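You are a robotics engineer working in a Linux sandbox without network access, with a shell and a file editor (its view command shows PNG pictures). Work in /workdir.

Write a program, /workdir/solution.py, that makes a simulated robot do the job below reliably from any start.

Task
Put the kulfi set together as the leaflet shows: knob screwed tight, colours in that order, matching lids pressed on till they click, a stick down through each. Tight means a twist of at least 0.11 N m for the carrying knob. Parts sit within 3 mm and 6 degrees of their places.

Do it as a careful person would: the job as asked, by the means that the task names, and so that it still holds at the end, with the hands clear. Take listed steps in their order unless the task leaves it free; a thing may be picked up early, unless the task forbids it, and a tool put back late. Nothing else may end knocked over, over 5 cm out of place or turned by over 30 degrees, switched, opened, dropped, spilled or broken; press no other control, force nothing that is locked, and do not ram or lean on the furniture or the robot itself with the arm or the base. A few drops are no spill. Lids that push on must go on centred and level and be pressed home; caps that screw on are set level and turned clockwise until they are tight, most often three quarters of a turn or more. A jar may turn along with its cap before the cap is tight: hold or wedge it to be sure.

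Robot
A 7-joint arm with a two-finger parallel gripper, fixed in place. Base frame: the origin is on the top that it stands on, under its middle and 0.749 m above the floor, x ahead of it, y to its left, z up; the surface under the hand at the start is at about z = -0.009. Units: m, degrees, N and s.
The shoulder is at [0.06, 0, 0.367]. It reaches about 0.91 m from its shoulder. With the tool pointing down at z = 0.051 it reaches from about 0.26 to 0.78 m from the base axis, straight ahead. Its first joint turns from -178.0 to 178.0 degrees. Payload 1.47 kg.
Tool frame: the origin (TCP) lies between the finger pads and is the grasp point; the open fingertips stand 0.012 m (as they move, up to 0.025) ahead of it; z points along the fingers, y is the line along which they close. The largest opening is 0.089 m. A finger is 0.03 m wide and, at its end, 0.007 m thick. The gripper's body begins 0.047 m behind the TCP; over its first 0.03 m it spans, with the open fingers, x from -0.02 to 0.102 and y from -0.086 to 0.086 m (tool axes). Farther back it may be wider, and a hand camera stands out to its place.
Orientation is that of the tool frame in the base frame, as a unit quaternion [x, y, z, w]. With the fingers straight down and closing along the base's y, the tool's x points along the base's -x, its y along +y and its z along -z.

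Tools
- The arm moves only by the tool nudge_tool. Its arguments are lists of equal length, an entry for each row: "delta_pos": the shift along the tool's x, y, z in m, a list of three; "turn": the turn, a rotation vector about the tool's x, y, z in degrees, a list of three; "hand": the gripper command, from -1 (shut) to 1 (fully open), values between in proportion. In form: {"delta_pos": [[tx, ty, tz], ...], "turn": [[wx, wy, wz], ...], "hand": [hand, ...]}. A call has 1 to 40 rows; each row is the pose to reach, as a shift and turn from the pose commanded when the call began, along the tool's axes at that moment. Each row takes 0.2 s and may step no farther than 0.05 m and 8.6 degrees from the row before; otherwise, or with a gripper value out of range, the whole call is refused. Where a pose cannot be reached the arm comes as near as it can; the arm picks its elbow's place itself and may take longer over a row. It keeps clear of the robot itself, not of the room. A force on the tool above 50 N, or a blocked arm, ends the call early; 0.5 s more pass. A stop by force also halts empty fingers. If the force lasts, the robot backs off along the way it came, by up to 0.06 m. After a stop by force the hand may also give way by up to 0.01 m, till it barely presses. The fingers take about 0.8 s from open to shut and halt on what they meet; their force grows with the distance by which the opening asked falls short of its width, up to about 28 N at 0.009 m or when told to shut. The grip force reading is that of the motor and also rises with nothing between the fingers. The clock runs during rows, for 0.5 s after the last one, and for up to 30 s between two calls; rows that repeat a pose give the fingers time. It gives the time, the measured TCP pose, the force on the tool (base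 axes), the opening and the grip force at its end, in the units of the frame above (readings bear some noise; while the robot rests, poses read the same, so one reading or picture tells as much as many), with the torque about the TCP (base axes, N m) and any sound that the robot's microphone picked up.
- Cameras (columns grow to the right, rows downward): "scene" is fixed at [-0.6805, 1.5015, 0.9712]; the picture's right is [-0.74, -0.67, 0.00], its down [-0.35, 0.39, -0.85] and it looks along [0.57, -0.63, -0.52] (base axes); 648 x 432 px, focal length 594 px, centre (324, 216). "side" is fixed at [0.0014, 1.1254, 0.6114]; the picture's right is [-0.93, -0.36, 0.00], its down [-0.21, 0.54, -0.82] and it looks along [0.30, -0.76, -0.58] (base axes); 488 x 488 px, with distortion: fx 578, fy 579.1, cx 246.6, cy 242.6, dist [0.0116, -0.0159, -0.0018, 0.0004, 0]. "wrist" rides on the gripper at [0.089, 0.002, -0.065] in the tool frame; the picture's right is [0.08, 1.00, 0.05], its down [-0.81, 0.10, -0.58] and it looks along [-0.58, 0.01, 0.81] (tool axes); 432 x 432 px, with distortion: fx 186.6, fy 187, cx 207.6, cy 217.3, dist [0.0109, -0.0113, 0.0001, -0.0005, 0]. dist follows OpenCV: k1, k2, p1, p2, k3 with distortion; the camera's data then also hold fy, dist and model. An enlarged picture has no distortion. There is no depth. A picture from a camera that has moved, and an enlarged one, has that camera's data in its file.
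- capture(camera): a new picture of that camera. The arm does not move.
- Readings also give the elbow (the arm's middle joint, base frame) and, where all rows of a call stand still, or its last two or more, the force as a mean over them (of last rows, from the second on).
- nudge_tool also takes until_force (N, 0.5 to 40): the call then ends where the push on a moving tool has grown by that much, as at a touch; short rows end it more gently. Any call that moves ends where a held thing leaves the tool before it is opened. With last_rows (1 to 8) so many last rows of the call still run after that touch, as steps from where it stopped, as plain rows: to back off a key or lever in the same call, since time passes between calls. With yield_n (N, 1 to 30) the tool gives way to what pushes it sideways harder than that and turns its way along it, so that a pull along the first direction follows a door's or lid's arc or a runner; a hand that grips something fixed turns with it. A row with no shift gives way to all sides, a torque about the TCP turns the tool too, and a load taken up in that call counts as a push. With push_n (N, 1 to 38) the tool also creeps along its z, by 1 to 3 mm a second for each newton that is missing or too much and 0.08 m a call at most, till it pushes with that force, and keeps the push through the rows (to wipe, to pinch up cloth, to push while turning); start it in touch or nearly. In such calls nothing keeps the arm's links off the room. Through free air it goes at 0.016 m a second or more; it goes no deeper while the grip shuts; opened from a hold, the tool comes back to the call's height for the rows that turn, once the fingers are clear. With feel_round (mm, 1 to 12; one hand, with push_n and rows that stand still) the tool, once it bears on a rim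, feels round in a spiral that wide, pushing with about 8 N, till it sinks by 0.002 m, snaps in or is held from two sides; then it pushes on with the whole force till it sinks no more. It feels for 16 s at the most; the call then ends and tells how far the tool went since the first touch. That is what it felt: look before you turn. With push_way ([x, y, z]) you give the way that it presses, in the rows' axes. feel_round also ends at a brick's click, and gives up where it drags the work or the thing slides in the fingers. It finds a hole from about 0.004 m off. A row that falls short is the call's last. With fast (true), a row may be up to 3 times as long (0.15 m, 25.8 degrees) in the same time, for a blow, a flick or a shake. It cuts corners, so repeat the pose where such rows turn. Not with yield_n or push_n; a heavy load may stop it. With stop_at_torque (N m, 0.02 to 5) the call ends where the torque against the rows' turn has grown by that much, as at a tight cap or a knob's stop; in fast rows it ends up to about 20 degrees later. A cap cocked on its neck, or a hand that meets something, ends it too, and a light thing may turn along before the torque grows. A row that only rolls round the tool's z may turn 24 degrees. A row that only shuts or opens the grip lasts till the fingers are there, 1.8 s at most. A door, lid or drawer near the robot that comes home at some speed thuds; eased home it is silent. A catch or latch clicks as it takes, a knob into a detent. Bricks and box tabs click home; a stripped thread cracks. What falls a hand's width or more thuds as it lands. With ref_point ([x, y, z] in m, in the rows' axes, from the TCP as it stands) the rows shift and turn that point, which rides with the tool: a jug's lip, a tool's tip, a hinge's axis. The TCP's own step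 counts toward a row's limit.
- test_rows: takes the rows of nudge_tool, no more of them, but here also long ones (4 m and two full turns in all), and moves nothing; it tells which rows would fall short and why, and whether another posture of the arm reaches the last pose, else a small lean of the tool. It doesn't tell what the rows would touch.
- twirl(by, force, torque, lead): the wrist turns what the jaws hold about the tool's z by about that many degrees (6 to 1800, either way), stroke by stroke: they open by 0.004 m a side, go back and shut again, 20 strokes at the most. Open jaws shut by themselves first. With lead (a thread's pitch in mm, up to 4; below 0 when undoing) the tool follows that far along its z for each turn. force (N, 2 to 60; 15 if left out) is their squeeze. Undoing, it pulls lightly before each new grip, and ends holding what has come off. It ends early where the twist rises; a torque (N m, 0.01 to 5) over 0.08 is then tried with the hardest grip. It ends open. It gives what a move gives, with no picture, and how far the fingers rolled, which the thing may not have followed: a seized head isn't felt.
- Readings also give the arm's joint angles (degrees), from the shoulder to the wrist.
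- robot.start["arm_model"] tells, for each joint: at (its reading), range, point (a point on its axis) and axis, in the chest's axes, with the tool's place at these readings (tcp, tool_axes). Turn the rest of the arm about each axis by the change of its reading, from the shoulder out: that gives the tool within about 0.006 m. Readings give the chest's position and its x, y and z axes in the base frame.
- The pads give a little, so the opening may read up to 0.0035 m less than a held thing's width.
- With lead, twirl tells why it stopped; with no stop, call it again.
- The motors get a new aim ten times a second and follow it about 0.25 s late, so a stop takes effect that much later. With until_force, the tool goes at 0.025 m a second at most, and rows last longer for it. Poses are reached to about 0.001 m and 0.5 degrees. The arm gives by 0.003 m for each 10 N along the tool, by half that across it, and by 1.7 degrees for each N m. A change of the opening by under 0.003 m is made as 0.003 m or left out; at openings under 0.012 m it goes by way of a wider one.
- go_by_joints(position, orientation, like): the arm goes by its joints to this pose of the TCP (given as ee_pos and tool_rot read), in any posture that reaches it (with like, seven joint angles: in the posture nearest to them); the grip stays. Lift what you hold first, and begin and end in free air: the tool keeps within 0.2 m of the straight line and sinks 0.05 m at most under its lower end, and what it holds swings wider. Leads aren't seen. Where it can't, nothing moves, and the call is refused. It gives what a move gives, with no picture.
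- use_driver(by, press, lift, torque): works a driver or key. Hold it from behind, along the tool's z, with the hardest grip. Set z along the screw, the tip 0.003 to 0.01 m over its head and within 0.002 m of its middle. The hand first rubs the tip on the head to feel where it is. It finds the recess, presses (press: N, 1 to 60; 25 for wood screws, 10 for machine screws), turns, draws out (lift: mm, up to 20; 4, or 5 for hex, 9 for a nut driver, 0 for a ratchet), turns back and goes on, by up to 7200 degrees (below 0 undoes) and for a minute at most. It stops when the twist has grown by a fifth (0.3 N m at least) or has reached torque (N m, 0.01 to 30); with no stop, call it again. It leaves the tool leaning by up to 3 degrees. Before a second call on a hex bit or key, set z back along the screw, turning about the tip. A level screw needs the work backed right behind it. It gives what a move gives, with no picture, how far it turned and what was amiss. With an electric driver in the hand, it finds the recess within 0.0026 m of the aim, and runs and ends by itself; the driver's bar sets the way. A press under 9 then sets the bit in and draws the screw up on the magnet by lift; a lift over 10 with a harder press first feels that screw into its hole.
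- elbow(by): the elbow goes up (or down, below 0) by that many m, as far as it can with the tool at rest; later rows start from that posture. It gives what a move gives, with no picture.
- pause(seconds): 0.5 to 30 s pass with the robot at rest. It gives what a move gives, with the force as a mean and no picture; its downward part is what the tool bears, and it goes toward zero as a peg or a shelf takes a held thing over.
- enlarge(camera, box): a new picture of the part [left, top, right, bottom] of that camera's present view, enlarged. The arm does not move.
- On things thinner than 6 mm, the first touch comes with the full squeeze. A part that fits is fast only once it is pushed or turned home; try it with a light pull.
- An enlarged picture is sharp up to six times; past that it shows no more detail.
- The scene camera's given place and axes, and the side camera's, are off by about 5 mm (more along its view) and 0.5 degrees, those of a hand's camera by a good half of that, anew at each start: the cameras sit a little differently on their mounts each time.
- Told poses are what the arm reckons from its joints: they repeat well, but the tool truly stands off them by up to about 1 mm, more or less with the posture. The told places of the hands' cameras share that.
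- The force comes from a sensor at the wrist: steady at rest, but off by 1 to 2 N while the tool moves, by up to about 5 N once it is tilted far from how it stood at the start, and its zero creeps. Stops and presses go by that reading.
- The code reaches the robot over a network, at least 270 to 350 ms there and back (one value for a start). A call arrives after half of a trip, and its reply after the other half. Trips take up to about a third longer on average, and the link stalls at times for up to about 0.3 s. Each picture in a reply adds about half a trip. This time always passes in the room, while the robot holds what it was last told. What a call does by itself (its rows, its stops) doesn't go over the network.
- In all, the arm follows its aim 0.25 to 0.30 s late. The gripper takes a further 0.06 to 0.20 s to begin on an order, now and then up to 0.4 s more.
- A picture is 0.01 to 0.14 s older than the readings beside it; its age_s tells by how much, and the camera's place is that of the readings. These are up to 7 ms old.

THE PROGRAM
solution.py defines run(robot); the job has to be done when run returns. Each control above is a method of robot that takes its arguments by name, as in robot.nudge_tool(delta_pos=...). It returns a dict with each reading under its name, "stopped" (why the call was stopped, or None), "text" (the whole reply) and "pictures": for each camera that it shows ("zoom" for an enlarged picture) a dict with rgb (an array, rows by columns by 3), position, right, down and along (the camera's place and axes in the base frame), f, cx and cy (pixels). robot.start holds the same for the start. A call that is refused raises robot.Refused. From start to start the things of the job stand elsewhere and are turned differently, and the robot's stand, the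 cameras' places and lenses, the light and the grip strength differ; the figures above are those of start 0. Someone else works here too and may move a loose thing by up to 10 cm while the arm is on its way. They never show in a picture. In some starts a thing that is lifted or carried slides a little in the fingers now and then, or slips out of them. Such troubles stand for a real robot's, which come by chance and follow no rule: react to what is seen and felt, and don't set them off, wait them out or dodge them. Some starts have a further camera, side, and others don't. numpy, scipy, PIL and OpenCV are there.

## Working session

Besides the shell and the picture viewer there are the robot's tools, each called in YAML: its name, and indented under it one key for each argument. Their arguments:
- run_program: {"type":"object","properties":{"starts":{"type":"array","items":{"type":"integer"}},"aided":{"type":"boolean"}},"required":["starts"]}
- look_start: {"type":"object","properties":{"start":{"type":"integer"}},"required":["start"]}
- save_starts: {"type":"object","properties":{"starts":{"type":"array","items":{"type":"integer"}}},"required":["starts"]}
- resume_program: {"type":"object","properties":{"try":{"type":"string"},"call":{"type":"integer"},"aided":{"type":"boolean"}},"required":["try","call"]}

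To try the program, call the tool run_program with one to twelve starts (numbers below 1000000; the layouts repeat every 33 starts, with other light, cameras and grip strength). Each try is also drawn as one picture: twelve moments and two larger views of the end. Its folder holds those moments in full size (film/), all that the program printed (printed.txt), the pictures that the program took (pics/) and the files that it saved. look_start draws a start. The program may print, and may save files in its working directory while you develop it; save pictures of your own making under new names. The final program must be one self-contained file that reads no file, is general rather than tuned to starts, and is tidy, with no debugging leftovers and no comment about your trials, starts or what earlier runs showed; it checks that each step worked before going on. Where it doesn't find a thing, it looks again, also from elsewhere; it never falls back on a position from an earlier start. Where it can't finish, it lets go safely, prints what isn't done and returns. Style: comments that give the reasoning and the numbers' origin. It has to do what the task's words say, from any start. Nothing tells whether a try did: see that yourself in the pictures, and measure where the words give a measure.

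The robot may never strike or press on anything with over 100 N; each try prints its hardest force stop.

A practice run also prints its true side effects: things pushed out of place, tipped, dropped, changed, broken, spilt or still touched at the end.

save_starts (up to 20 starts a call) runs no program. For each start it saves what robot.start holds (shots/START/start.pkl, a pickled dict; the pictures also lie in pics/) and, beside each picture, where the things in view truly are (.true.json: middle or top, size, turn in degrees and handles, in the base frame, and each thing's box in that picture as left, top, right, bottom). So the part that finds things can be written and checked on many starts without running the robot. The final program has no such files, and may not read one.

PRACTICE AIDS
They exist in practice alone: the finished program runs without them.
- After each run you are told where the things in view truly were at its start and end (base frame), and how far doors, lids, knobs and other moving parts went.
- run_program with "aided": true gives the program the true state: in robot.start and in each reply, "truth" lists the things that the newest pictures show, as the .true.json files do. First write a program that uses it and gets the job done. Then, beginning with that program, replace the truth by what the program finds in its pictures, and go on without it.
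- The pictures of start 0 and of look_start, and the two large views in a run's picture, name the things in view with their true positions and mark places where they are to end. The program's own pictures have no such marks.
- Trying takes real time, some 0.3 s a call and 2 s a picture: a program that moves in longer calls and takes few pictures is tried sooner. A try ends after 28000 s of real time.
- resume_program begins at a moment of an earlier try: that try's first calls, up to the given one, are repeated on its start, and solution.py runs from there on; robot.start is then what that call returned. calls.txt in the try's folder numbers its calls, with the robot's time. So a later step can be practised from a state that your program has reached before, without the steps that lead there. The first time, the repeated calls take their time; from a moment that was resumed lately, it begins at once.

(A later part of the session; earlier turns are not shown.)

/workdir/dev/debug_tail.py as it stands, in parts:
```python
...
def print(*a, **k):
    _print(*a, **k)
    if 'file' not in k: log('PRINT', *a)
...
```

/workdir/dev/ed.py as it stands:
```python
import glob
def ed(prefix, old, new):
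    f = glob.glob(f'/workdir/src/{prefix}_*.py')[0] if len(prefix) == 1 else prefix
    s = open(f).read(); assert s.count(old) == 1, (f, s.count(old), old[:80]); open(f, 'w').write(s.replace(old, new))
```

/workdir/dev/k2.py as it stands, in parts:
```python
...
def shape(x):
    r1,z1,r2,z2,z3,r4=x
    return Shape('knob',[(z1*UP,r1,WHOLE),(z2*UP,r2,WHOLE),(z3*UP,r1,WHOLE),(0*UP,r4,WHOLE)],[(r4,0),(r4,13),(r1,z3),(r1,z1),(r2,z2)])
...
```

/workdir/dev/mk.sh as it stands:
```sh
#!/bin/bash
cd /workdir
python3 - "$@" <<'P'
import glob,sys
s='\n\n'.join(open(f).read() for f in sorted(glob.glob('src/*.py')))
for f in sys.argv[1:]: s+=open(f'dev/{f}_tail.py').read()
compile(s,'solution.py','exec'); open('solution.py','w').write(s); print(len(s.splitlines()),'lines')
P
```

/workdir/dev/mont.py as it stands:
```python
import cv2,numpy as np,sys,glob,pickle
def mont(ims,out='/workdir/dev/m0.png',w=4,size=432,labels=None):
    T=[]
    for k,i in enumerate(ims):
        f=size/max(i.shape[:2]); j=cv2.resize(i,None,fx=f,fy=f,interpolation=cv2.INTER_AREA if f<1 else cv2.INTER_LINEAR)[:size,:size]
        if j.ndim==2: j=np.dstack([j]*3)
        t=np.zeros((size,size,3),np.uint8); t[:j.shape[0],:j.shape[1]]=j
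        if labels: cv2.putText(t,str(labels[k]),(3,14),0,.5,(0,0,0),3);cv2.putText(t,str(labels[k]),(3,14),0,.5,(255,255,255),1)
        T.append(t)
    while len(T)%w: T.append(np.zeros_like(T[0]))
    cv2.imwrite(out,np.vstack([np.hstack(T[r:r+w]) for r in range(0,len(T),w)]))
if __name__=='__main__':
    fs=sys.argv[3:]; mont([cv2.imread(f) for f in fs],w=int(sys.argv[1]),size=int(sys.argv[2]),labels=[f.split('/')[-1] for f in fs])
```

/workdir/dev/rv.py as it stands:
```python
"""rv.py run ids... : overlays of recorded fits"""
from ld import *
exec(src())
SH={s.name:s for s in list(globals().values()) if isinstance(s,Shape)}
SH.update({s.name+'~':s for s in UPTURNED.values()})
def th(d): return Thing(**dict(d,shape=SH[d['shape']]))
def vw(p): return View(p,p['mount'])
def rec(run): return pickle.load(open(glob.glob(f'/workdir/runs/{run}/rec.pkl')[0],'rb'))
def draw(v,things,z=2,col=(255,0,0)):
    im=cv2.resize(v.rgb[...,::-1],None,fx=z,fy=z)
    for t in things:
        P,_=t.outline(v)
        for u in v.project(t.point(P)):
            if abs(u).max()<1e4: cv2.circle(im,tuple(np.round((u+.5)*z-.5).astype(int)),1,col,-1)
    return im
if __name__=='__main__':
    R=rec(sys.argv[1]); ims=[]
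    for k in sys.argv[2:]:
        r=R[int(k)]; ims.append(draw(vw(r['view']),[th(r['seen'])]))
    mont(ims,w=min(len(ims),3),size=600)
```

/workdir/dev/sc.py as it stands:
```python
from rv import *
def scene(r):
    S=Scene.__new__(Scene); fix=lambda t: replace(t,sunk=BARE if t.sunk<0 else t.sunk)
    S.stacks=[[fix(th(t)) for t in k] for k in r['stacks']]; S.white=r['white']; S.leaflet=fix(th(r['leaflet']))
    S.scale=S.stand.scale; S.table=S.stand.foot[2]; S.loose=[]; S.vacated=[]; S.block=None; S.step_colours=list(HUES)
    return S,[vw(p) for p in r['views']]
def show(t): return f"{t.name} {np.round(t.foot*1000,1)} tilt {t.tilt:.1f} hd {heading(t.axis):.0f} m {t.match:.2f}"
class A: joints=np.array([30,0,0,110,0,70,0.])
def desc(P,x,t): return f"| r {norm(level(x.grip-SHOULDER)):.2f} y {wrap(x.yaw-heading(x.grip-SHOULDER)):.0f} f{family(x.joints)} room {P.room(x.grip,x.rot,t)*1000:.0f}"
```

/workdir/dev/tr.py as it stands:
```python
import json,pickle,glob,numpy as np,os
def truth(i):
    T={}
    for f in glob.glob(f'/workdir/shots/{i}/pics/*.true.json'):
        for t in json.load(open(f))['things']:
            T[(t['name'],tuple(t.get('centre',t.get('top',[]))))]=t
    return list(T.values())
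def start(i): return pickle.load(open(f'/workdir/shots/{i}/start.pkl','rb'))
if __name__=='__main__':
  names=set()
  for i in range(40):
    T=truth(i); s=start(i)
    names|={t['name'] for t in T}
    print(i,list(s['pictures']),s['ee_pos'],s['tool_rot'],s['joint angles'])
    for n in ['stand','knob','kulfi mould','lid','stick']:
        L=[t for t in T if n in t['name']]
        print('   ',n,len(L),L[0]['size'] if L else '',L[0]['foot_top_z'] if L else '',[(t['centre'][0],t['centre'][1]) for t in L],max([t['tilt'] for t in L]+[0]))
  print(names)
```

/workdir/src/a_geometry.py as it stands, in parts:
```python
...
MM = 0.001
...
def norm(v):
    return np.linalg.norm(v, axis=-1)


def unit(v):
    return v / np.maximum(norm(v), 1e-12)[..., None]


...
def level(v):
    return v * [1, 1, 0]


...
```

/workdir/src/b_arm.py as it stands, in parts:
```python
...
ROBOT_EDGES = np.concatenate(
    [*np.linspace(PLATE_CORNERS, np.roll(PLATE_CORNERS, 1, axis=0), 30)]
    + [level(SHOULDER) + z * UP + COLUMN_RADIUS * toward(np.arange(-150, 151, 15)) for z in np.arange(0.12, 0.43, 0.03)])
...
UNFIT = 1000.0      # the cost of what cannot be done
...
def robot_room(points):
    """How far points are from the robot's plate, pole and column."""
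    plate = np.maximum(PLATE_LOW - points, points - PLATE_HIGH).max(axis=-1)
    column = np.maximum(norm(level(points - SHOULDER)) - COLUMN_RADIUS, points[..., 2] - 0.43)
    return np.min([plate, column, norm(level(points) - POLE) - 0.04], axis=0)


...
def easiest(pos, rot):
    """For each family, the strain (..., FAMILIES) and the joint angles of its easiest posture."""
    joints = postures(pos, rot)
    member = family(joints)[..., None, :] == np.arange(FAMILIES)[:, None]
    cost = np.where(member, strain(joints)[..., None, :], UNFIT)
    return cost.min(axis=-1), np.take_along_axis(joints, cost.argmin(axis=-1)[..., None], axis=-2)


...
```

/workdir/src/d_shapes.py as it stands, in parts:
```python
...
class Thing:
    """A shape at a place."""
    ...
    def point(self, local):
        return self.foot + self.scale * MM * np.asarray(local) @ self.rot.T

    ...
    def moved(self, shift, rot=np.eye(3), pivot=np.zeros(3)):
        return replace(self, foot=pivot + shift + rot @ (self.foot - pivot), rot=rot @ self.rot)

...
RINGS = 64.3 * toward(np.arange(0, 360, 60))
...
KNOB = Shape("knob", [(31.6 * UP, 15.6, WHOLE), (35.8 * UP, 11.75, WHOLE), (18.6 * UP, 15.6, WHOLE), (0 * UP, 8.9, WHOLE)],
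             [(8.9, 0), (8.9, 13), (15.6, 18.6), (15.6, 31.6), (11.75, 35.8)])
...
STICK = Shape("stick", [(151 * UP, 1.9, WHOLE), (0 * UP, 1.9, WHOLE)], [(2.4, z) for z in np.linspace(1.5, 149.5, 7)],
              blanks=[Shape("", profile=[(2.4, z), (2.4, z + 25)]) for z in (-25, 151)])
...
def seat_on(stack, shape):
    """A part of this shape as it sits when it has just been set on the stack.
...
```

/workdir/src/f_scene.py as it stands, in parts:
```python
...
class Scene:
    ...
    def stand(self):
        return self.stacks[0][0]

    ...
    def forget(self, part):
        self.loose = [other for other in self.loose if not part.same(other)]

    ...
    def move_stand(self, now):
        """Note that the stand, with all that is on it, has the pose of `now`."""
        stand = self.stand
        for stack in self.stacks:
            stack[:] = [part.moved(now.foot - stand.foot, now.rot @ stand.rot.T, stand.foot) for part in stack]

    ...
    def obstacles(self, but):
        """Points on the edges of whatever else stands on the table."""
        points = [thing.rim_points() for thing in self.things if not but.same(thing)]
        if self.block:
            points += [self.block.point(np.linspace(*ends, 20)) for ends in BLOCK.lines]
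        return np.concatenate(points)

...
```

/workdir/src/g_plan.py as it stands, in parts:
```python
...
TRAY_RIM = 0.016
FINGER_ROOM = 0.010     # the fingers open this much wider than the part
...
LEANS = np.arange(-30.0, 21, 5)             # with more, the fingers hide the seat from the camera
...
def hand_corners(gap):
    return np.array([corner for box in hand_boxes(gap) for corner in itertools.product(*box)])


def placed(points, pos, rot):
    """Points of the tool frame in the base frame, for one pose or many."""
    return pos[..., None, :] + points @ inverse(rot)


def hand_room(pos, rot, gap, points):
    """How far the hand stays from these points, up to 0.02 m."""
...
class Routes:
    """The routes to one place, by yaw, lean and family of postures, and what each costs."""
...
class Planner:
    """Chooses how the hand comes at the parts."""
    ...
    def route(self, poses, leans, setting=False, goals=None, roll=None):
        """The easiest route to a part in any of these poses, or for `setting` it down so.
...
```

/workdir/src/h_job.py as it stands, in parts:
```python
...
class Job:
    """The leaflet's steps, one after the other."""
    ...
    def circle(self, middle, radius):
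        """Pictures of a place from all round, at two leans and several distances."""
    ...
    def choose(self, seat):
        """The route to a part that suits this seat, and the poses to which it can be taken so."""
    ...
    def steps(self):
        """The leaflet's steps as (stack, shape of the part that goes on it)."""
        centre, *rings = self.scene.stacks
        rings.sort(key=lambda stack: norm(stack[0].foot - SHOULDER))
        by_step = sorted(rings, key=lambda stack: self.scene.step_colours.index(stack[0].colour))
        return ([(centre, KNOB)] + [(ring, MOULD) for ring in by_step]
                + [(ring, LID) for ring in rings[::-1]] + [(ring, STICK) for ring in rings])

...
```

```bash
cd /workdir/dev; cat > w1.py <<'E'
from sc import *
SC=pickle.load(open('scenes.pkl','rb'))
KN={19:(0.149,-0.0977)}
def load(L):
    r=SC[L]; S,_=scene(r); S.loose=[th(t) for t in r['loose']]; S.block=th(r['block'])
    if L in KN and not any(t.shape is KNOB for t in S.loose): S.loose.append(Thing(KNOB,np.array([*KN[L],S.table+0.003]),S.scale,colour='black'))
    J=Job.__new__(Job); J.scene=S; J.planner=Planner(S,A); return J,S
if __name__=='__main__':
    J,S=load(19); k=[t for t in S.loose if t.shape is KNOB][0]; print(show(k),S.table,S.scale)
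    P=J.planner
    for dx in (-3,-1.5,0,1.5,3):
        kk=k.moved(np.array([dx,0,0])*MM)
        R=Routes(P,kk,LEANS,False)
        g,h,_=R.places; gap=kk.width+FINGER_ROOM
        st=easiest(R.places,R.rot)[0].max(0).min(-1)
        pts=np.concatenate([S.obstacles(kk),ROBOT_EDGES])
        edge=np.min([hand_room(g+s*(h-g),R.rot,gap,pts) for s in (0,.4,1)],0)
        corn=np.min([robot_room(placed(hand_corners(gap),g+s*(h-g),R.rot)).min(-1) for s in (0,.4,1)],0)
        print('dx',dx,'best',R.cost.min())
        for i,j in np.argwhere((st<UNFIT)&(edge>-0.002)):
            c=placed(hand_corners(gap),g[i,j],R.rot[i,j]); w=robot_room(c).argmin()
            print('   yaw',R.yaws[i],'lean',R.leans[j],'strain %.1f edge %.1f corner %.1f cost %.1f'%(st[i,j],edge[i,j]*1000,corn[i,j]*1000,R.cost[i,j].min()),(c[w]*1000).round())
E
python3 w1.py | head -90; grep -n "PLATE_" ../src/*.py | cut -c1-170; cat plate.py | head -30
```

```text
black knob [149.  -97.7   1.8] tilt 0.0 hd 0 m 0.00 -0.0012111934515723897 0.9635346281421682
dx -3 best 1015.0406105309814
   yaw -180.0 lean 15.0 strain 0.6 edge -1.1 corner -9.4 cost 1015.0 [129. -78.  19.]
   yaw -180.0 lean 20.0 strain 0.3 edge 4.9 corner -9.9 cost 1015.7 [128. -78.  20.]
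   yaw -30.0 lean -30.0 strain 0.4 edge -1.1 corner -21.9 cost 1034.7 [ 116. -112.   24.]
   yaw -20.0 lean -30.0 strain 0.4 edge 4.5 corner -17.8 cost 1027.4 [ 119. -117.   24.]
   yaw -20.0 lean -25.0 strain 0.3 edge -1.4 corner -17.7 cost 1027.0 [ 119. -117.   22.]
   yaw -10.0 lean -30.0 strain 0.4 edge 4.4 corner -13.8 cost 1021.3 [ 124. -114.   24.]
   yaw -10.0 lean -25.0 strain 0.3 edge 4.6 corner -13.6 cost 1020.6 [ 124. -114.   22.]
   yaw -10.0 lean -20.0 strain 0.3 edge -1.3 corner -13.3 cost 1020.0 [ 124. -122.   20.]
   yaw 0.0 lean -30.0 strain 0.3 edge 4.1 corner -10.6 cost 1016.9 [ 127. -118.   24.]
   yaw 0.0 lean -25.0 strain 0.3 edge 10.6 corner -10.4 cost 1016.3 [ 128. -118.   22.]
   yaw 0.0 lean -20.0 strain 0.3 edge 4.9 corner -9.9 cost 1015.7 [ 128. -118.   20.]
   yaw 0.0 lean -15.0 strain 0.6 edge -1.1 corner -9.4 cost 1015.0 [ 129. -118.   19.]
   yaw 10.0 lean -30.0 strain 0.3 edge 7.0 corner -15.1 cost 1023.1 [123. -74.  24.]
   yaw 10.0 lean -25.0 strain 0.3 edge 3.0 corner -14.9 cost 1022.5 [123. -74.  22.]
   yaw 20.0 lean -30.0 strain 0.3 edge 1.6 corner -18.9 cost 1029.3 [119. -78.  24.]
   yaw 170.0 lean 20.0 strain 0.3 edge -1.3 corner -13.3 cost 1020.0 [ 124. -122.   20.]
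dx -1.5 best 1013.290390924375
   yaw -180.0 lean 15.0 strain 0.5 edge 0.4 corner -7.9 cost 1013.3 [130. -78.  19.]
   yaw -180.0 lean 20.0 strain 0.3 edge 6.3 corner -8.4 cost 1013.9 [130. -78.  20.]
   yaw -170.0 lean 20.0 strain 0.3 edge -1.6 corner -13.0 cost 1019.6 [125. -74.  20.]
   yaw -30.0 lean -30.0 strain 0.4 edge 0.0 corner -20.4 cost 1031.9 [ 118. -112.   24.]
   yaw -20.0 lean -30.0 strain 0.4 edge 5.7 corner -17.4 cost 1026.8 [ 121. -117.   24.]
   yaw -20.0 lean -25.0 strain 0.3 edge -0.1 corner -17.2 cost 1026.1 [ 121. -117.   22.]
   yaw -10.0 lean -30.0 strain 0.4 edge 5.1 corner -13.4 cost 1020.7 [ 124. -122.   24.]
   yaw -10.0 lean -25.0 strain 0.3 edge 5.9 corner -13.4 cost 1020.3 [ 125. -122.   22.]
   yaw -10.0 lean -20.0 strain 0.3 edge 0.1 corner -13.0 cost 1019.5 [ 125. -122.   20.]
   yaw 0.0 lean -30.0 strain 0.3 edge 4.8 corner -9.1 cost 1015.1 [ 129. -118.   24.]
   yaw 0.0 lean -25.0 strain 0.3 edge 11.9 corner -8.9 cost 1014.5 [ 129. -118.   22.]
   yaw 0.0 lean -20.0 strain 0.3 edge 6.3 corner -8.4 cost 1013.9 [ 130. -118.   20.]
   yaw 0.0 lean -15.0 strain 0.5 edge 0.4 corner -7.9 cost 1013.3 [ 130. -118.   19.]
   yaw 10.0 lean -30.0 strain 0.3 edge 7.8 corner -13.6 cost 1020.9 [124. -74.  24.]
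   yaw 10.0 lean -25.0 strain 0.3 edge 4.4 corner -13.4 cost 1020.3 [125. -74.  22.]
   yaw 10.0 lean -20.0 strain 0.3 edge -1.6 corner -13.0 cost 1019.6 [125. -74.  20.]
   yaw 20.0 lean -30.0 strain 0.3 edge 2.8 corner -17.4 cost 1026.8 [121. -78.  24.]
   yaw 170.0 lean 20.0 strain 0.3 edge 0.1 corner -13.0 cost 1019.5 [ 125. -122.   20.]
dx 0 best 1011.665277777646
   yaw -180.0 lean 15.0 strain 0.5 edge 1.8 corner -6.4 cost 1011.7 [132. -78.  19.]
   yaw -180.0 lean 20.0 strain 0.3 edge 7.7 corner -6.9 cost 1012.2 [131. -78.  20.]
   yaw -170.0 lean 20.0 strain 0.3 edge -0.2 corner -11.5 cost 1017.5 [127. -74.  20.]
   yaw -30.0 lean -30.0 strain 0.4 edge 1.2 corner -18.9 cost 1029.2 [ 119. -112.   24.]
   yaw -20.0 lean -30.0 strain 0.4 edge 7.0 corner -15.9 cost 1024.4 [ 122. -117.   24.]
   yaw -20.0 lean -25.0 strain 0.3 edge 1.1 corner -15.7 cost 1023.7 [ 122. -117.   22.]
   yaw -10.0 lean -30.0 strain 0.4 edge 5.9 corner -12.1 cost 1018.9 [ 126. -122.   24.]
   yaw -10.0 lean -25.0 strain 0.3 edge 7.3 corner -11.9 cost 1018.3 [ 126. -122.   22.]
   yaw -10.0 lean -20.0 strain 0.3 edge 1.4 corner -11.5 cost 1017.5 [ 127. -122.   20.]
   yaw 0.0 lean -30.0 strain 0.3 edge 5.6 corner -7.6 cost 1013.4 [ 130. -118.   24.]
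   yaw 0.0 lean -25.0 strain 0.3 edge 13.3 corner -7.4 cost 1012.9 [ 131. -118.   22.]
   yaw 0.0 lean -20.0 strain 0.3 edge 7.7 corner -6.9 cost 1012.2 [ 131. -118.   20.]
   yaw 0.0 lean -15.0 strain 0.5 edge 1.8 corner -6.4 cost 1011.7 [ 132. -118.   19.]
   yaw 10.0 lean -30.0 strain 0.3 edge 8.3 corner -12.1 cost 1018.8 [126. -74.  24.]
   yaw 10.0 lean -25.0 strain 0.3 edge 5.7 corner -11.9 cost 1018.3 [126. -74.  22.]
   yaw 10.0 lean -20.0 strain 0.3 edge -0.2 corner -11.5 cost 1017.5 [127. -74.  20.]
   yaw 20.0 lean -30.0 strain 0.3 edge 4.0 corner -15.9 cost 1024.4 [122. -78.  24.]
   yaw 20.0 lean -25.0 strain 0.3 edge -1.9 corner -15.7 cost 1023.7 [122. -78.  22.]
   yaw 170.0 lean 20.0 strain 0.3 edge 1.4 corner -11.5 cost 1017.5 [ 127. -122.   20.]
dx 1.5 best 1010.1652547944567
   yaw -180.0 lean 15.0 strain 0.5 edge 3.3 corner -4.9 cost 1010.2 [133. -78.  19.]
   yaw -180.0 lean 20.0 strain 0.3 edge 9.1 corner -5.4 cost 1010.7 [133. -78.  20.]
   yaw -170.0 lean 20.0 strain 0.3 edge 1.2 corner -10.0 cost 1015.6 [128. -74.  20.]
   yaw -30.0 lean -30.0 strain 0.4 edge 2.3 corner -17.4 cost 1026.7 [ 121. -112.   24.]
   yaw -20.0 lean -30.0 strain 0.4 edge 8.2 corner -14.4 cost 1022.1 [ 124. -117.   24.]
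   yaw -20.0 lean -25.0 strain 0.3 edge 2.4 corner -14.2 cost 1021.5 [ 124. -117.   22.]
   yaw -10.0 lean -30.0 strain 0.4 edge 6.6 corner -10.6 cost 1017.0 [ 127. -122.   24.]
   yaw -10.0 lean -25.0 strain 0.3 edge 8.6 corner -10.4 cost 1016.3 [ 128. -122.   22.]
   yaw -10.0 lean -20.0 strain 0.3 edge 2.8 corner -10.0 cost 1015.6 [ 128. -122.   20.]
   yaw 0.0 lean -30.0 strain 0.3 edge 6.3 corner -6.1 cost 1011.8 [ 132. -118.   24.]
   yaw 0.0 lean -25.0 strain 0.3 edge 14.7 corner -5.9 cost 1011.3 [ 132. -118.   22.]
   yaw 0.0 lean -20.0 strain 0.3 edge 9.1 corner -5.4 cost 1010.7 [ 133. -118.   20.]
   yaw 0.0 lean -15.0 strain 0.5 edge 3.3 corner -4.9 cost 1010.2 [ 133. -118.   19.]
   yaw 10.0 lean -30.0 strain 0.3 edge 8.6 corner -10.6 cost 1016.9 [127. -74.  24.]
   yaw 10.0 lean -25.0 strain 0.3 edge 6.5 corner -10.4 cost 1016.3 [128. -74.  22.]
   yaw 10.0 lean -20.0 strain 0.3 edge 1.2 corner -10.0 cost 1015.6 [128. -74.  20.]
   yaw 20.0 lean -30.0 strain 0.3 edge 5.3 corner -14.4 cost 1022.1 [124. -78.  24.]
   yaw 20.0 lean -25.0 strain 0.3 edge -0.7 corner -14.2 cost 1021.4 [124. -78.  22.]
   yaw 30.0 lean -30.0 strain 0.3 edge -2.0 corner -17.4 cost 1026.7 [121. -83.  24.]
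   yaw 170.0 lean 20.0 strain 0.3 edge 2.8 corner -10.0 cost 1015.6 [ 128. -122.   20.]
dx 3 best 1008.7903059064431
   yaw -180.0 lean 10.0 strain 0.8 edge -1.3 corner -4.1 cost 1009.6 [134. -44.  85.]
   yaw -180.0 lean 15.0 strain 0.5 edge 4.7 corner -3.4 cost 1008.8 [135. -78.  19.]
   yaw -180.0 lean 20.0 strain 0.3 edge 10.5 corner -3.9 cost 1009.3 [134. -78.  20.]
   yaw -170.0 lean 20.0 strain 0.3 edge 2.6 corner -8.5 cost 1013.8 [130. -74.  20.]
   yaw -30.0 lean -30.0 strain 0.4 edge 3.4 corner -15.9 cost 1024.3 [ 122. -112.   24.]
   yaw -20.0 lean -30.0 strain 0.4 edge 8.6 corner -12.9 cost 1020.0 [ 125. -117.   24.]
   yaw -20.0 lean -25.0 strain 0.3 edge 3.7 corner -12.7 cost 1019.3 [ 125. -117.   22.]
   yaw -10.0 lean -30.0 strain 0.4 edge 7.3 corner -9.1 cost 1015.1 [ 129. -122.   24.]
   yaw -10.0 lean -25.0 strain 0.3 edge 10.0 corner -8.9 cost 1014.5 [ 129. -122.   22.]
   yaw -10.0 lean -20.0 strain 0.3 edge 4.2 corner -8.5 cost 1013.9 [ 130. -122.   20.]
   yaw -10.0 lean -15.0 strain 0.4 edge -1.8 corner -7.9 cost 1013.2 [ 130. -122.   19.]
../src/b_arm.py:13:PLATE_LOW, PLATE_HIGH = np.array([-0.14, -0.135, -1]), np.array([0.138, 0.215, 0.1])
../src/b_arm.py:16:PLATE_CORNERS = np.array([(-0.14, -0.135, 0.1), (0.138, -0.135, 0.1), (0.138, 0.215, 0.1), (-0.14, 0.215, 0.1)])
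../src/b_arm.py:18:    [*np.linspace(PLATE_CORNERS, np.roll(PLATE_CORNERS, 1, axis=0), 30)]
../src/b_arm.py:78:    plate = np.maximum(PLATE_LOW - points, points - PLATE_HIGH).max(axis=-1)
from tr import *
import cv2
from mont import mont
def proj(p,X):
    c=(np.array(X)-p['position'])@np.array([p['right'],p['down'],p['along']]).T
    return np.stack([p['cx']+p['f']*c[...,0]/c[...,2],p['cy']+p['f']*c[...,1]/c[...,2]],-1)
ims=[];L=[]
x0,x1,y,z0,z1=-.14,.14,.15,.07,.10
for i,cam in [(8,'side'),(19,'side'),(19,'scene'),(28,'side'),(28,'scene'),(16,'side'),(12,'scene'),(21,'scene')]:
    p=start(i)['pictures'][cam]; im=p['rgb'][...,::-1]
    c=proj(p,[.08,0,.05]); h=p['f']*.28/np.linalg.norm(np.array(p['position'])-[.08,0,.05]); k=240/h
    A=np.array([[k,0,240-k*c[0]],[0,k,240-k*c[1]]]); im=cv2.warpAffine(im,A,(480,480),flags=cv2.INTER_CUBIC)
    im=(255*(im/255.)**.7).astype(np.uint8)
    for z in (z0,z1):
        for u in proj(p,[[x0,y,z],[x1,y,z],[x1,-y,z],[x0,-y,z]]): cv2.circle(im,tuple((A@np.r_[u-.5,1]).astype(int)),2,(0,0,255),-1)
    ims.append(im);L.append(f'{i} {cam}')
mont(ims,w=4,size=480,labels=L)
def tri(obs):
    A=np.zeros((3,3));b=np.zeros(3)
    for i,cam,u,v in obs:
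        p=start(i)['pictures'][cam]; c=proj(p,[.08,0,.05]); h=p['f']*.28/np.linalg.norm(np.array(p['position'])-[.08,0,.05]); k=240/h
        uv=(np.array([u%480,v%480])-240)/k+c+.5
        d=np.array([p['right'],p['down'],p['along']]).T@[(uv[0]-p['cx'])/p['f'],(uv[1]-p['cy'])/p['f'],1]; d/=np.linalg.norm(d)
        print('   at z=.1',(p['position']+d*(.1-p['position'][2])/d[2]).round(3))
        M=np.eye(3)-np.outer(d,d); A+=M; b+=M@p['position']
    print(np.linalg.lstsq(A,b,rcond=None)[0].round(3))
tri([(19,'scene',1319,92),(16,'side',821,563),(8,'side',106,243),(19,'side',540,298),(28,'side',1545,262)])
tri([(19,'scene',1181,349),(16,'side',732,807),(12,'scene',1075,695),(28,'scene',144,640),(21,'scene',1601,604)])
tri([(12,'scene',1086,588),(28,'scene',340,560)])
print('pole'); tri([(12,'scene',1353,620),(28,'scene',462,735),(19,'side',727,455),(16,'side',618,560)])Exception ignored on flushing sys.stdout:
BrokenPipeError: [Errno 32] Broken pipe
```

```bash
cd /workdir/dev; cat > w2.py <<'E'
from tr import *
import cv2
from mont import mont
def proj(p,X):
    c=(np.array(X)-p['position'])@np.array([p['right'],p['down'],p['along']]).T
    return np.stack([p['cx']+p['f']*c[...,0]/c[...,2],p['cy']+p['f']*c[...,1]/c[...,2]],-1)
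cands=[]
for i in range(33):
    try: s=start(i)
    except Exception: continue
    for cam in ('side','scene'):
        if cam in s['pictures']:
            p=s['pictures'][cam]; 
            C=min([(-0.14,-0.135,.1),(.138,-.135,.1),(.138,.215,.1),(-.14,.215,.1)],key=lambda c:np.linalg.norm(np.array(p['position'])-c))
            d=np.array(p['position'])-C; u=proj(p,C); H,W=p['rgb'].shape[:2]
            if 20<u[0]<W-20 and 20<u[1]<H-30: cands.append((p['f']/np.linalg.norm(d)*np.hypot(*d[:2])/np.linalg.norm(d),i,cam,C))
cands.sort(reverse=True); ims=[];L=[]
for _,i,cam,C in cands[:6]:
    p=start(i)['pictures'][cam]; im=p['rgb'][...,::-1]; C=np.array(C)
    c=proj(p,C-[0,0,.02]); h=p['f']*.13/np.linalg.norm(np.array(p['position'])-C); k=240/h
    A=np.array([[k,0,240-k*c[0]],[0,k,240-k*c[1]]]); im=cv2.warpAffine(im,A,(480,480),flags=cv2.INTER_CUBIC)
    im=(255*(im/255.)**.6).astype(np.uint8)
    for z in np.arange(0,.101,.01):
        u=proj(p,[*C[:2],z]); cv2.circle(im,tuple((A@np.r_[u-.5,1]).astype(int)),2,(0,0,255),-1)
    ims.append(im);L.append(f'{i} {cam}')
mont(ims,w=3,size=480,labels=L)
E
python3 w2.py; cat mont.py; grep -n "robot_room" ../src/*.py | cut -c1-190
```

```text
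import cv2,numpy as np,sys,glob,pickle
def mont(ims,out='/workdir/dev/m0.png',w=4,size=432,labels=None):
    T=[]
    for k,i in enumerate(ims):
        f=size/max(i.shape[:2]); j=cv2.resize(i,None,fx=f,fy=f,interpolation=cv2.INTER_AREA if f<1 else cv2.INTER_LINEAR)[:size,:size]
        if j.ndim==2: j=np.dstack([j]*3)
        t=np.zeros((size,size,3),np.uint8); t[:j.shape[0],:j.shape[1]]=j
        if labels: cv2.putText(t,str(labels[k]),(3,14),0,.5,(0,0,0),3);cv2.putText(t,str(labels[k]),(3,14),0,.5,(255,255,255),1)
        T.append(t)
    while len(T)%w: T.append(np.zeros_like(T[0]))
    cv2.imwrite(out,np.vstack([np.hstack(T[r:r+w]) for r in range(0,len(T),w)]))
if __name__=='__main__':
    fs=sys.argv[3:]; mont([cv2.imread(f) for f in fs],w=int(sys.argv[1]),size=int(sys.argv[2]),labels=[f.split('/')[-1] for f in fs])
../src/b_arm.py:76:def robot_room(points):
../src/f_scene.py:136:            on_table = abs(part.foot[2] - self.table) < 0.012 and robot_room(part.foot) > -0.02
../src/f_scene.py:149:                in_the_open = min(robot_room(part.middle) + 0.02, self.room(part.middle), part.bottom - floor) > -slack
../src/f_scene.py:225:        roomy = sorted(spots, key=lambda place: -min(norm(others - level(place)).min(), robot_room(place)))[:4]
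../src/g_plan.py:137:        fixtures = np.minimum(self.scene.room(corners) - 0.01, robot_room(corners))
../src/h_job.py:29:        return np.min([around, robot_room(points) - 0.01, points[..., 2] - (CRUISE - 0.02)], axis=0)
../src/h_job.py:383:        room = robot_room(scene.stand.point(RINGS) + shifts[:, None]).min(axis=1)
```

View /workdir/dev/m0.png

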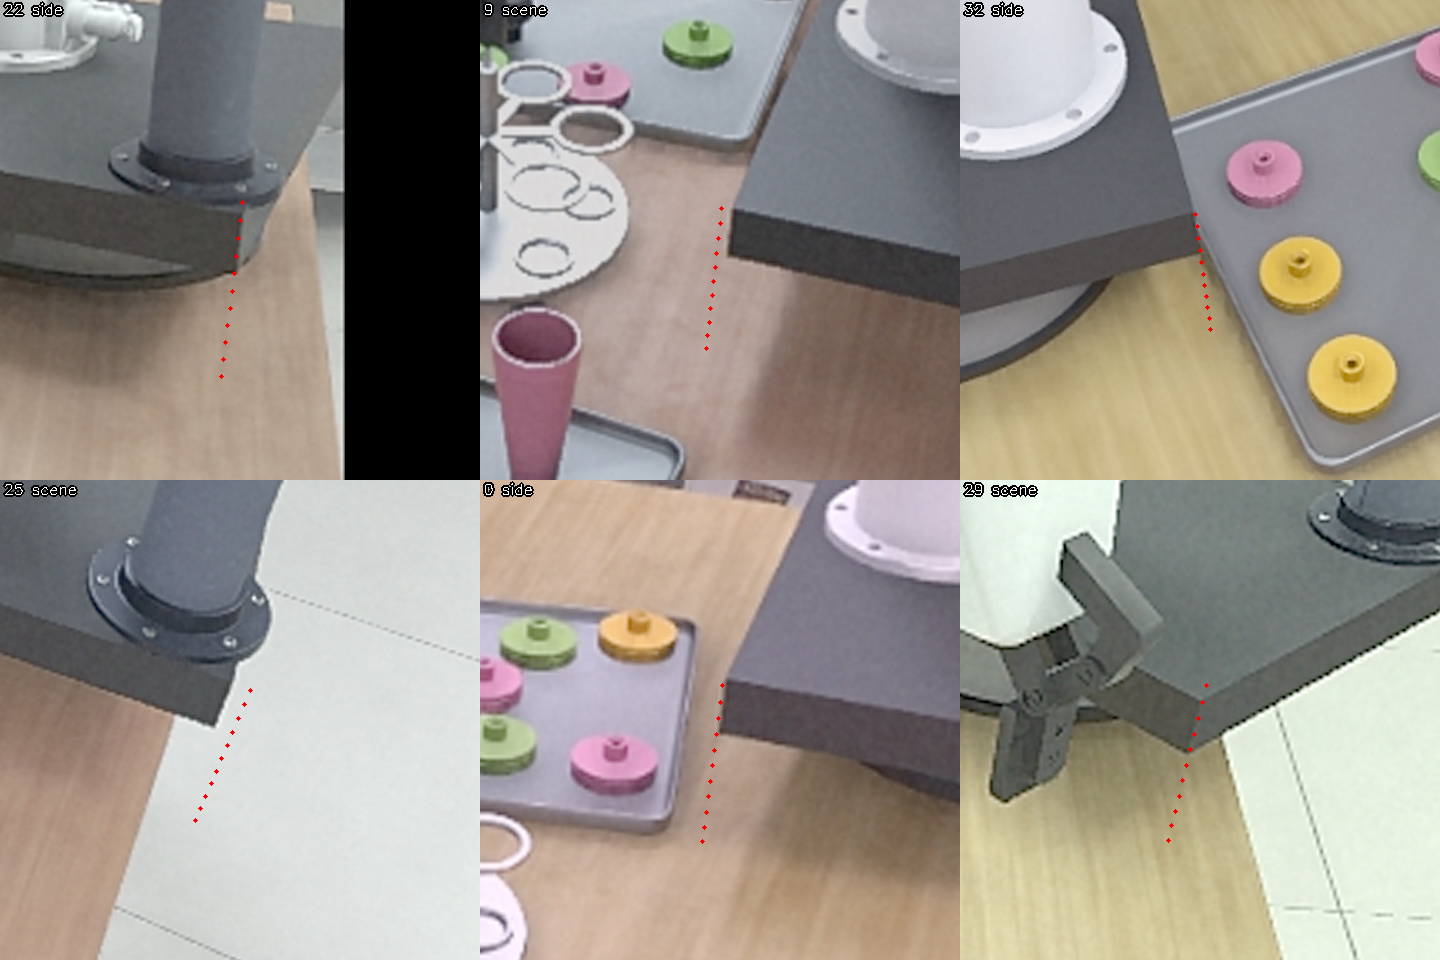

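```bash
cd /workdir/dev; python3 - <<'E'
from ed import ed
ed('g','''        trays = corners[..., hand_corners(gap)[:, 2] < 0, 2] - self.scene.table - TRAY_RIM       # all but the tips
        fixtures = np.minimum(self.scene.room(corners) - 0.01, robot_room(corners))
        return np.min([things, trays.min(axis=-1), fixtures.min(axis=-1)], axis=0)
''','''        # Only the fingertips may reach into a tray, or in under the edge of the robot's plate.
        upper = corners[..., hand_corners(gap)[:, 2] < 0, :]
        edges = np.minimum(upper[..., 2] - self.scene.table - TRAY_RIM, robot_room(upper))
        return np.min([things, edges.min(axis=-1), self.scene.room(corners).min(axis=-1) - 0.01], axis=0)
''')
E
cat ld.py | head -20
cat > w3.py <<'E'
"""the whole job's planning on every layout, with the scene jittered"""
from w1 import *
import json
from multiprocessing import Pool
def knob_of(L):
    for f in glob.glob(f'/workdir/shots/{L}/pics/*.true.json')+glob.glob(f'/workdir/shots/{L}/*.true.json'):
        d=json.load(open(f)); d=d if isinstance(d,list) else d.get('things',d)
        for t in d:
            if 'knob' in str(t.get('name',t.get('what'))): return t['middle'][:2]
def sim(a):
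    L,seed=a; rng=np.random.default_rng(seed+100*L)
    k=knob_of(L)
    if k is not None: KN.setdefault(L,k)
    J,S=load(L); out=[]; worst=(0,'')
    if seed:
        d=rng.normal(size=3)*[1.5,1.5,1]*MM; S.move_stand(S.stand.moved(d)); S.table+=d[2]
        S.loose=[p.moved(d+rng.normal(size=3)*[2,2,1]*MM*(p.shape is not STICK)) for p in S.loose]
    arm=type('A',(),dict(joints=A.joints)); J.planner.arm=arm; rooms=[]
    for stack,shape in J.steps():
        seat=seat_on(stack,shape)
        try:
            r,g=J.choose(seat); rooms.append((J.planner.room(r.grip,r.rot,r.part),'pick '+shape.name)); S.forget(r.part); arm.joints=r.joints
            if seat not in g: out.append('RELAY '+seat.name)
            o=J.planner.route([seat],[r.lean+(rng.normal()*1.0 if seed else 0)],setting=True); arm.joints=o.joints
            rooms.append((J.planner.room(o.grip,o.rot,seat),'set '+shape.name))
            worst=max(worst,(round(r.cost,1),seat.name))
        except Setback as e: out.append(f'FAIL {seat.name}: {e}')
        stack.append(seat)
        if shape is KNOB:
            try: arm.joints=J.planner.route([seat],[0],roll=-90).joints
            except Setback as e: out.append(f'FAIL screw')
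            shifts = np.outer(np.linspace(0, 0.04, 21), unit(level(S.leaflet.rot[:, 1])))
            room = robot_room(S.stand.point(RINGS) + shifts[:, None]).min(axis=1); sh=shifts[np.minimum(room, 0.036).argmax()]
            if sh.any(): S.move_stand(S.stand.moved(sh)); out.append('shift %.0f'%(norm(sh)*1000))
    m=min(rooms); return f'{L}/{seed} cost {worst[0]} {worst[1]}; room {m[0]*1000:.1f} {m[1]} {out or ""}'
if __name__=='__main__':
    seeds=eval(sys.argv[1]); Ls=eval(sys.argv[2]) if len(sys.argv)>2 else range(33)
    with Pool(2) as p:
        for s in p.imap(sim,[(L,s) for L in Ls for s in seeds]): print(s,flush=True)
E
time OMP_NUM_THREADS=1 python3 w3.py "[0]"
```

```text
import pickle,sys,numpy as np,cv2,time,glob
sys.path.insert(0,'/workdir/dev')
from mont import mont
np.set_printoptions(precision=4,suppress=True,linewidth=200)
def src(*names):
    return '\n\n'.join(open(f).read() for f in sorted(glob.glob('/workdir/src/*.py')) if not names or f.split('/')[-1][0] in names[0])
def data(k,run='019'): return pickle.load(open(f'/workdir/runs/{run}_start{k}/data.pkl','rb'))
KS=[33,36,40,45,48,52,53,61]multiprocessing.pool.RemoteTraceback: 
"""
Traceback (most recent call last):
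  File "/workdir/dev/w3.py", line 12, in sim
    k=knob_of(L)
  File "/workdir/dev/w3.py", line 9, in knob_of
    if 'knob' in str(t.get('name',t.get('what'))): return t['middle'][:2]
                                                          ~^^^^^^^^^^
KeyError: 'middle'
"""

The above exception was the direct cause of the following exception:

Traceback (most recent call last):
  File "/workdir/dev/w3.py", line 39, in <module>
    for s in p.imap(sim,[(L,s) for L in Ls for s in seeds]): print(s,flush=True)
             ~~~~~~^^^^^^^^^^^^^^^^^^^^^^^^^^^^^^^^^^^^^^^^
KeyError: 'middle'

real	0m0.472s
user	0m0.353s
sys	0m0.057s
```

```bash
cd /workdir/dev; cat tr.py; f=$(ls /workdir/shots/4/pics/*.true.json | head -1); head -c 500 $f
```

```text
import json,pickle,glob,numpy as np,os
def truth(i):
    T={}
    for f in glob.glob(f'/workdir/shots/{i}/pics/*.true.json'):
        for t in json.load(open(f))['things']:
            T[(t['name'],tuple(t.get('centre',t.get('top',[]))))]=t
    return list(T.values())
def start(i): return pickle.load(open(f'/workdir/shots/{i}/start.pkl','rb'))
if __name__=='__main__':
  names=set()
  for i in range(40):
    T=truth(i); s=start(i)
    names|={t['name'] for t in T}
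    print(i,list(s['pictures']),s['ee_pos'],s['tool_rot'],s['joint angles'])
    for n in ['stand','knob','kulfi mould','lid','stick']:
        L=[t for t in T if n in t['name']]
        print('   ',n,len(L),L[0]['size'] if L else '',L[0]['foot_top_z'] if L else '',[(t['centre'][0],t['centre'][1]) for t in L],max([t['tilt'] for t in L]+[0]))
  print(names)
{"time_s": 0.0, "things": [{"name": "kulfi stand", "centre": [0.437, 0.068, 0.065], "size": [0.193, 0.193, 0.133], "yaw": -111.0, "tilt": 0, "foot_top_z": [-0.001, 0.132], "box": [274, 149, 373, 247]}, {"name": "yellow kulfi mould", "centre": [0.482, 0.277, 0.055], "size": [0.047, 0.047, 0.105], "yaw": -169.0, "tilt": 0, "foot_top_z": [0.002, 0.108], "box": [312, 256, 342, 308]}, {"name": "bamboo stick", "centre": [0.646, 0.218, 0.087], "size": [0.005, 0.005, 0.161], "yaw": -166.0, "tilt": 3, "f
```

```bash
cd /workdir/dev; sed -i "s/t\['middle'\]/t['centre']/" w3.py; time OMP_NUM_THREADS=1 python3 w3.py "[0]"
```

```text
0/0 cost 4.4 pink mould; room 3.6 set mould 
1/0 cost 4.4 yellow lid; room 4.8 set mould 
2/0 cost 4.9 green lid; room 3.2 set mould 
3/0 cost 2.9 pink mould; room 3.2 set mould 
4/0 cost 4.4 yellow lid; room 5.3 set mould 
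5/0 cost 4.3 green lid; room 2.8 set mould 
6/0 cost 5.0 pink mould; room 4.6 set mould 
7/0 cost 5.3 pink mould; room 2.0 set mould ['shift 34']
8/0 cost 5.8 green lid; room 5.2 set mould 
9/0 cost 3.7 green lid; room 4.3 set mould 
10/0 cost 5.1 green lid; room 5.3 set mould 
11/0 cost 4.5 pink lid; room 3.2 set mould 
12/0 cost 3.7 pink lid; room 3.3 set mould 
13/0 cost 5.3 pink mould; room 3.8 set mould 
14/0 cost 3.8 yellow lid; room 4.6 set mould ['FAIL stick: no stick is in sight']
15/0 cost 4.5 yellow lid; room 4.0 set mould ['FAIL stick: no stick is in sight']
16/0 cost 5.5 yellow lid; room 3.0 set mould 
17/0 cost 4.0 pink lid; room 3.4 set mould 
18/0 cost 4.0 green lid; room 3.3 set mould 
19/0 cost 6.2 yellow lid; room 2.9 set mould 
20/0 cost 4.9 pink mould; room 4.5 set mould 
21/0 cost 2.9 green lid; room 4.7 set mould 
22/0 cost 5.3 pink lid; room 4.1 set mould 
23/0 cost 5.0 pink mould; room 5.0 set mould 
24/0 cost 5.0 pink mould; room 4.0 set mould 
25/0 cost 5.0 pink mould; room 2.9 set mould 
26/0 cost 5.0 pink lid; room 2.7 set mould 
27/0 cost 4.3 green lid; room 4.9 set mould 
28/0 cost 6.5 green lid; room 2.5 set mould 
29/0 cost 3.5 yellow lid; room 5.5 pick mould 
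30/0 cost 5.1 pink mould; room 4.3 set mould 
31/0 cost 5.6 pink mould; room 3.3 set mould 
32/0 cost 5.4 pink lid; room 2.7 set mould 
real	4m39.370s
user	8m29.638s
sys	0m26.166s
```

```bash
cd /workdir; dev/mk.sh debug; cd dev; (OMP_NUM_THREADS=1 nice python3 w3.py "[1,2,3]" > w3.txt 2>&1 &) ; sleep 1
```

```text
1856 lines
```

run_program:
  starts: [1009,316,325,313]

```text
start 1009: the program ran to its end; ended at 1671 s after 892 calls; force stops 0; side effects: none; picture: runs/040_start1009/film.png
truly, at the start (base frame, m): kulfi stand middle [0.285, 0.168, 0.059], turned -100.0 degrees; green kulfi mould middle [0.267, 0.429, 0.051], turned -90.0 degrees; bamboo stick middle [0.404, 0.382, 0.08], turned -38.0 degrees; yellow kulfi mould middle [0.183, 0.368, 0.051], turned -8.0 degrees; bamboo stick middle [0.373, 0.372, 0.08], turned -40.0 degrees; pink kulfi mould middle [0.271, 0.339, 0.051], turned 12.0 degrees; bamboo stick middle [0.39, 0.424, 0.08], turned -74.0 degrees; green kulfi mould middle [0.299, 0.519, 0.051], turned 21.0 degrees; bamboo stick middle [0.363, 0.415, 0.08], turned -59.0 degrees; yellow kulfi mould middle [0.188, 0.528, 0.051], turned -152.0 degrees; bamboo stick middle [0.382, 0.466, 0.08], turned -63.0 degrees; pink kulfi mould middle [0.046, 0.424, 0.047], turned -67.0 degrees; bamboo stick middle [0.348, 0.456, 0.08], turned -37.0 degrees; carrying knob middle [0.15, -0.098, 0.021], turned -121.0 degrees; green mould lid middle [0.264, -0.103, 0.015], turned -52.0 degrees; yellow mould lid middle [0.177, -0.022, 0.015], turned -10.0 degrees
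truly, at the end (base frame, m): kulfi stand middle [0.286, 0.168, 0.059], turned -100.0 degrees; green kulfi mould middle [0.275, 0.107, 0.054], turned -10.0 degrees; bamboo stick middle [0.239, 0.208, 0.083], turned -33.0 degrees; yellow kulfi mould middle [0.238, 0.208, 0.054], turned 10.0 degrees; bamboo stick middle [0.229, 0.147, 0.083], turned -38.0 degrees; pink kulfi mould middle [0.228, 0.147, 0.054], turned -40.0 degrees; bamboo stick middle [0.333, 0.128, 0.083], turned -93.0 degrees; green kulfi mould middle [0.298, 0.229, 0.054], turned -41.0 degrees; bamboo stick middle [0.275, 0.107, 0.083], turned 133.0 degrees; yellow kulfi mould middle [0.333, 0.128, 0.054], turned 128.0 degrees; bamboo stick middle [0.344, 0.189, 0.083], turned -91.0 degrees; pink kulfi mould middle [0.345, 0.19, 0.054], turned -60.0 degrees; bamboo stick middle [0.297, 0.229, 0.083], turned -58.0 degrees; carrying knob middle [0.286, 0.168, 0.125], turned 52.0 degrees; green mould lid middle [0.298, 0.229, 0.105], turned 15.0 degrees; yellow mould lid middle [0.333, 0.128, 0.105], turned 29.0 degrees
64 no black knob is in sight
127 the black knob is not where it should be
755 the fingers missed the stick
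762 the stick is no longer where it was

start 316: the program ran to its end; ended at 1471 s after 743 calls; force stops 0; side effects: none; picture: runs/040_start316/film.png
truly, at the start (base frame, m): kulfi stand middle [0.285, 0.168, 0.059], turned -100.0 degrees; green kulfi mould middle [0.267, 0.429, 0.051], turned -90.0 degrees; bamboo stick middle [0.404, 0.382, 0.08], turned -38.0 degrees; yellow kulfi mould middle [0.183, 0.368, 0.051], turned -8.0 degrees; bamboo stick middle [0.373, 0.372, 0.08], turned -40.0 degrees; pink kulfi mould middle [0.271, 0.339, 0.051], turned 12.0 degrees; bamboo stick middle [0.39, 0.424, 0.08], turned -74.0 degrees; green kulfi mould middle [0.299, 0.519, 0.051], turned 21.0 degrees; bamboo stick middle [0.363, 0.415, 0.08], turned -59.0 degrees; yellow kulfi mould middle [0.188, 0.528, 0.051], turned -152.0 degrees; bamboo stick middle [0.382, 0.466, 0.08], turned -63.0 degrees; pink kulfi mould middle [0.046, 0.424, 0.047], turned -67.0 degrees; bamboo stick middle [0.348, 0.456, 0.08], turned -37.0 degrees; carrying knob middle [0.15, -0.098, 0.021], turned -121.0 degrees; green mould lid middle [0.264, -0.103, 0.015], turned -52.0 degrees; yellow mould lid middle [0.177, -0.022, 0.015], turned -10.0 degrees
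truly, at the end (base frame, m): kulfi stand middle [0.285, 0.168, 0.059], turned -100.0 degrees; green kulfi mould middle [0.275, 0.107, 0.054], turned -10.0 degrees; bamboo stick middle [0.238, 0.207, 0.083], turned -38.0 degrees; yellow kulfi mould middle [0.238, 0.208, 0.054], turned 24.0 degrees; bamboo stick middle [0.228, 0.147, 0.083], turned -30.0 degrees; pink kulfi mould middle [0.228, 0.147, 0.054], turned -40.0 degrees; bamboo stick middle [0.333, 0.129, 0.083], turned -92.0 degrees; green kulfi mould middle [0.296, 0.229, 0.054], turned -40.0 degrees; bamboo stick middle [0.276, 0.107, 0.083], turned 134.0 degrees; yellow kulfi mould middle [0.333, 0.129, 0.054], turned 130.0 degrees; bamboo stick middle [0.343, 0.189, 0.083], turned -91.0 degrees; pink kulfi mould middle [0.343, 0.189, 0.054], turned -116.0 degrees; bamboo stick middle [0.296, 0.229, 0.083], turned -58.0 degrees; carrying knob middle [0.285, 0.168, 0.125], turned 52.0 degrees; green mould lid middle [0.296, 0.229, 0.105], turned 12.0 degrees; yellow mould lid middle [0.333, 0.129, 0.105], turned -60.0 degrees
613 the stick is no longer where it was

start 325: the program ran to its end; ended at 1393 s after 678 calls; force stops 0; side effects: none; picture: runs/040_start325/film.png
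truly, at the start (base frame, m): kulfi stand middle [0.269, 0.196, 0.055], turned -94.0 degrees; pink kulfi mould middle [0.114, 0.38, 0.047], turned 79.0 degrees; bamboo stick middle [0.32, 0.531, 0.075], turned 65.0 degrees; green kulfi mould middle [0.039, 0.48, 0.043], turned -179.0 degrees; bamboo stick middle [0.353, 0.535, 0.075], turned 96.0 degrees; yellow kulfi mould middle [0.253, 0.476, 0.047], turned 178.0 degrees; bamboo stick middle [0.322, 0.49, 0.075], turned 93.0 degrees; pink kulfi mould middle [0.155, 0.47, 0.047], turned 77.0 degrees; bamboo stick middle [0.358, 0.494, 0.075], turned 96.0 degrees; green kulfi mould middle [0.246, 0.55, 0.047], turned -162.0 degrees; bamboo stick middle [0.327, 0.449, 0.075], turned 107.0 degrees; yellow kulfi mould middle [0.254, 0.393, 0.047], turned -144.0 degrees; bamboo stick middle [0.362, 0.452, 0.075], turned 96.0 degrees; carrying knob middle [0.355, -0.127, 0.019], turned 147.0 degrees; pink mould lid middle [0.174, -0.068, 0.013], turned 1.0 degrees; green mould lid middle [0.177, -0.006, 0.013], turned -20.0 degrees
truly, at the end (base frame, m): kulfi stand middle [0.268, 0.196, 0.055], turned -94.0 degrees; pink kulfi mould middle [0.263, 0.136, 0.05], turned 68.0 degrees; bamboo stick middle [0.273, 0.255, 0.078], turned 35.0 degrees; green kulfi mould middle [0.219, 0.229, 0.05], turned 120.0 degrees; bamboo stick middle [0.321, 0.221, 0.078], turned 75.0 degrees; yellow kulfi mould middle [0.321, 0.221, 0.05], turned 178.0 degrees; bamboo stick middle [0.219, 0.229, 0.078], turned 174.0 degrees; pink kulfi mould middle [0.273, 0.255, 0.05], turned 27.0 degrees; bamboo stick middle [0.316, 0.162, 0.078], turned 68.0 degrees; green kulfi mould middle [0.316, 0.162, 0.05], turned 177.0 degrees; bamboo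 stick middle [0.215, 0.17, 0.078], turned 126.0 degrees; yellow kulfi mould middle [0.214, 0.169, 0.05], turned -14.0 degrees; bamboo stick middle [0.264, 0.137, 0.078], turned -44.0 degrees; carrying knob middle [0.268, 0.196, 0.118], turned -65.0 degrees; pink mould lid middle [0.273, 0.255, 0.099], turned 72.0 degrees; green mould lid middle [0.316, 0.162, 0.099], turned 8.0 degrees

start 313: the program ran to its end; ended at 1284 s after 668 calls; force stops 0; side effects: none; picture: runs/040_start313/film.png
truly, at the start (base frame, m): kulfi stand middle [0.281, 0.184, 0.063], turned -85.0 degrees; yellow kulfi mould middle [0.191, 0.378, 0.054], turned -141.0 degrees; bamboo stick middle [0.354, 0.429, 0.085], turned -118.0 degrees; green kulfi mould middle [0.136, 0.536, 0.054], turned -126.0 degrees; bamboo stick middle [0.321, 0.425, 0.085], turned -92.0 degrees; pink kulfi mould middle [0.236, 0.476, 0.054], turned 111.0 degrees; bamboo stick middle [0.35, 0.474, 0.085], turned -44.0 degrees; yellow kulfi mould middle [0.229, 0.553, 0.054], turned 29.0 degrees; bamboo stick middle [0.318, 0.474, 0.085], turned -74.0 degrees; green kulfi mould middle [0.18, 0.437, 0.054], turned -53.0 degrees; bamboo stick middle [0.347, 0.521, 0.085], turned -47.0 degrees; pink kulfi mould middle [0.275, 0.386, 0.054], turned -59.0 degrees; bamboo stick middle [0.31, 0.519, 0.085], turned -86.0 degrees; carrying knob middle [0.356, 0.019, 0.022], turned 128.0 degrees; yellow mould lid middle [0.179, -0.015, 0.015], turned 153.0 degrees; green mould lid middle [0.261, -0.12, 0.015], turned -177.0 degrees
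truly, at the end (base frame, m): kulfi stand middle [0.281, 0.183, 0.063], turned -85.0 degrees; yellow kulfi mould middle [0.287, 0.117, 0.058], turned 169.0 degrees; bamboo stick middle [0.287, 0.117, 0.09], turned -168.0 degrees; green kulfi mould middle [0.342, 0.155, 0.058], turned -156.0 degrees; bamboo stick middle [0.227, 0.144, 0.09], turned -142.0 degrees; pink kulfi mould middle [0.336, 0.222, 0.058], turned -69.0 degrees; bamboo stick middle [0.342, 0.155, 0.09], turned -74.0 degrees; yellow kulfi mould middle [0.275, 0.251, 0.058], turned 10.0 degrees; bamboo stick middle [0.22, 0.211, 0.09], turned 157.0 degrees; green kulfi mould middle [0.22, 0.211, 0.058], turned -65.0 degrees; bamboo stick middle [0.336, 0.221, 0.09], turned -68.0 degrees; pink kulfi mould middle [0.227, 0.144, 0.058], turned 98.0 degrees; bamboo stick middle [0.275, 0.251, 0.09], turned -112.0 degrees; carrying knob middle [0.281, 0.183, 0.135], turned 106.0 degrees; yellow mould lid middle [0.275, 0.251, 0.113], turned -155.0 degrees; green mould lid middle [0.22, 0.211, 0.113], turned -104.0 degrees
```

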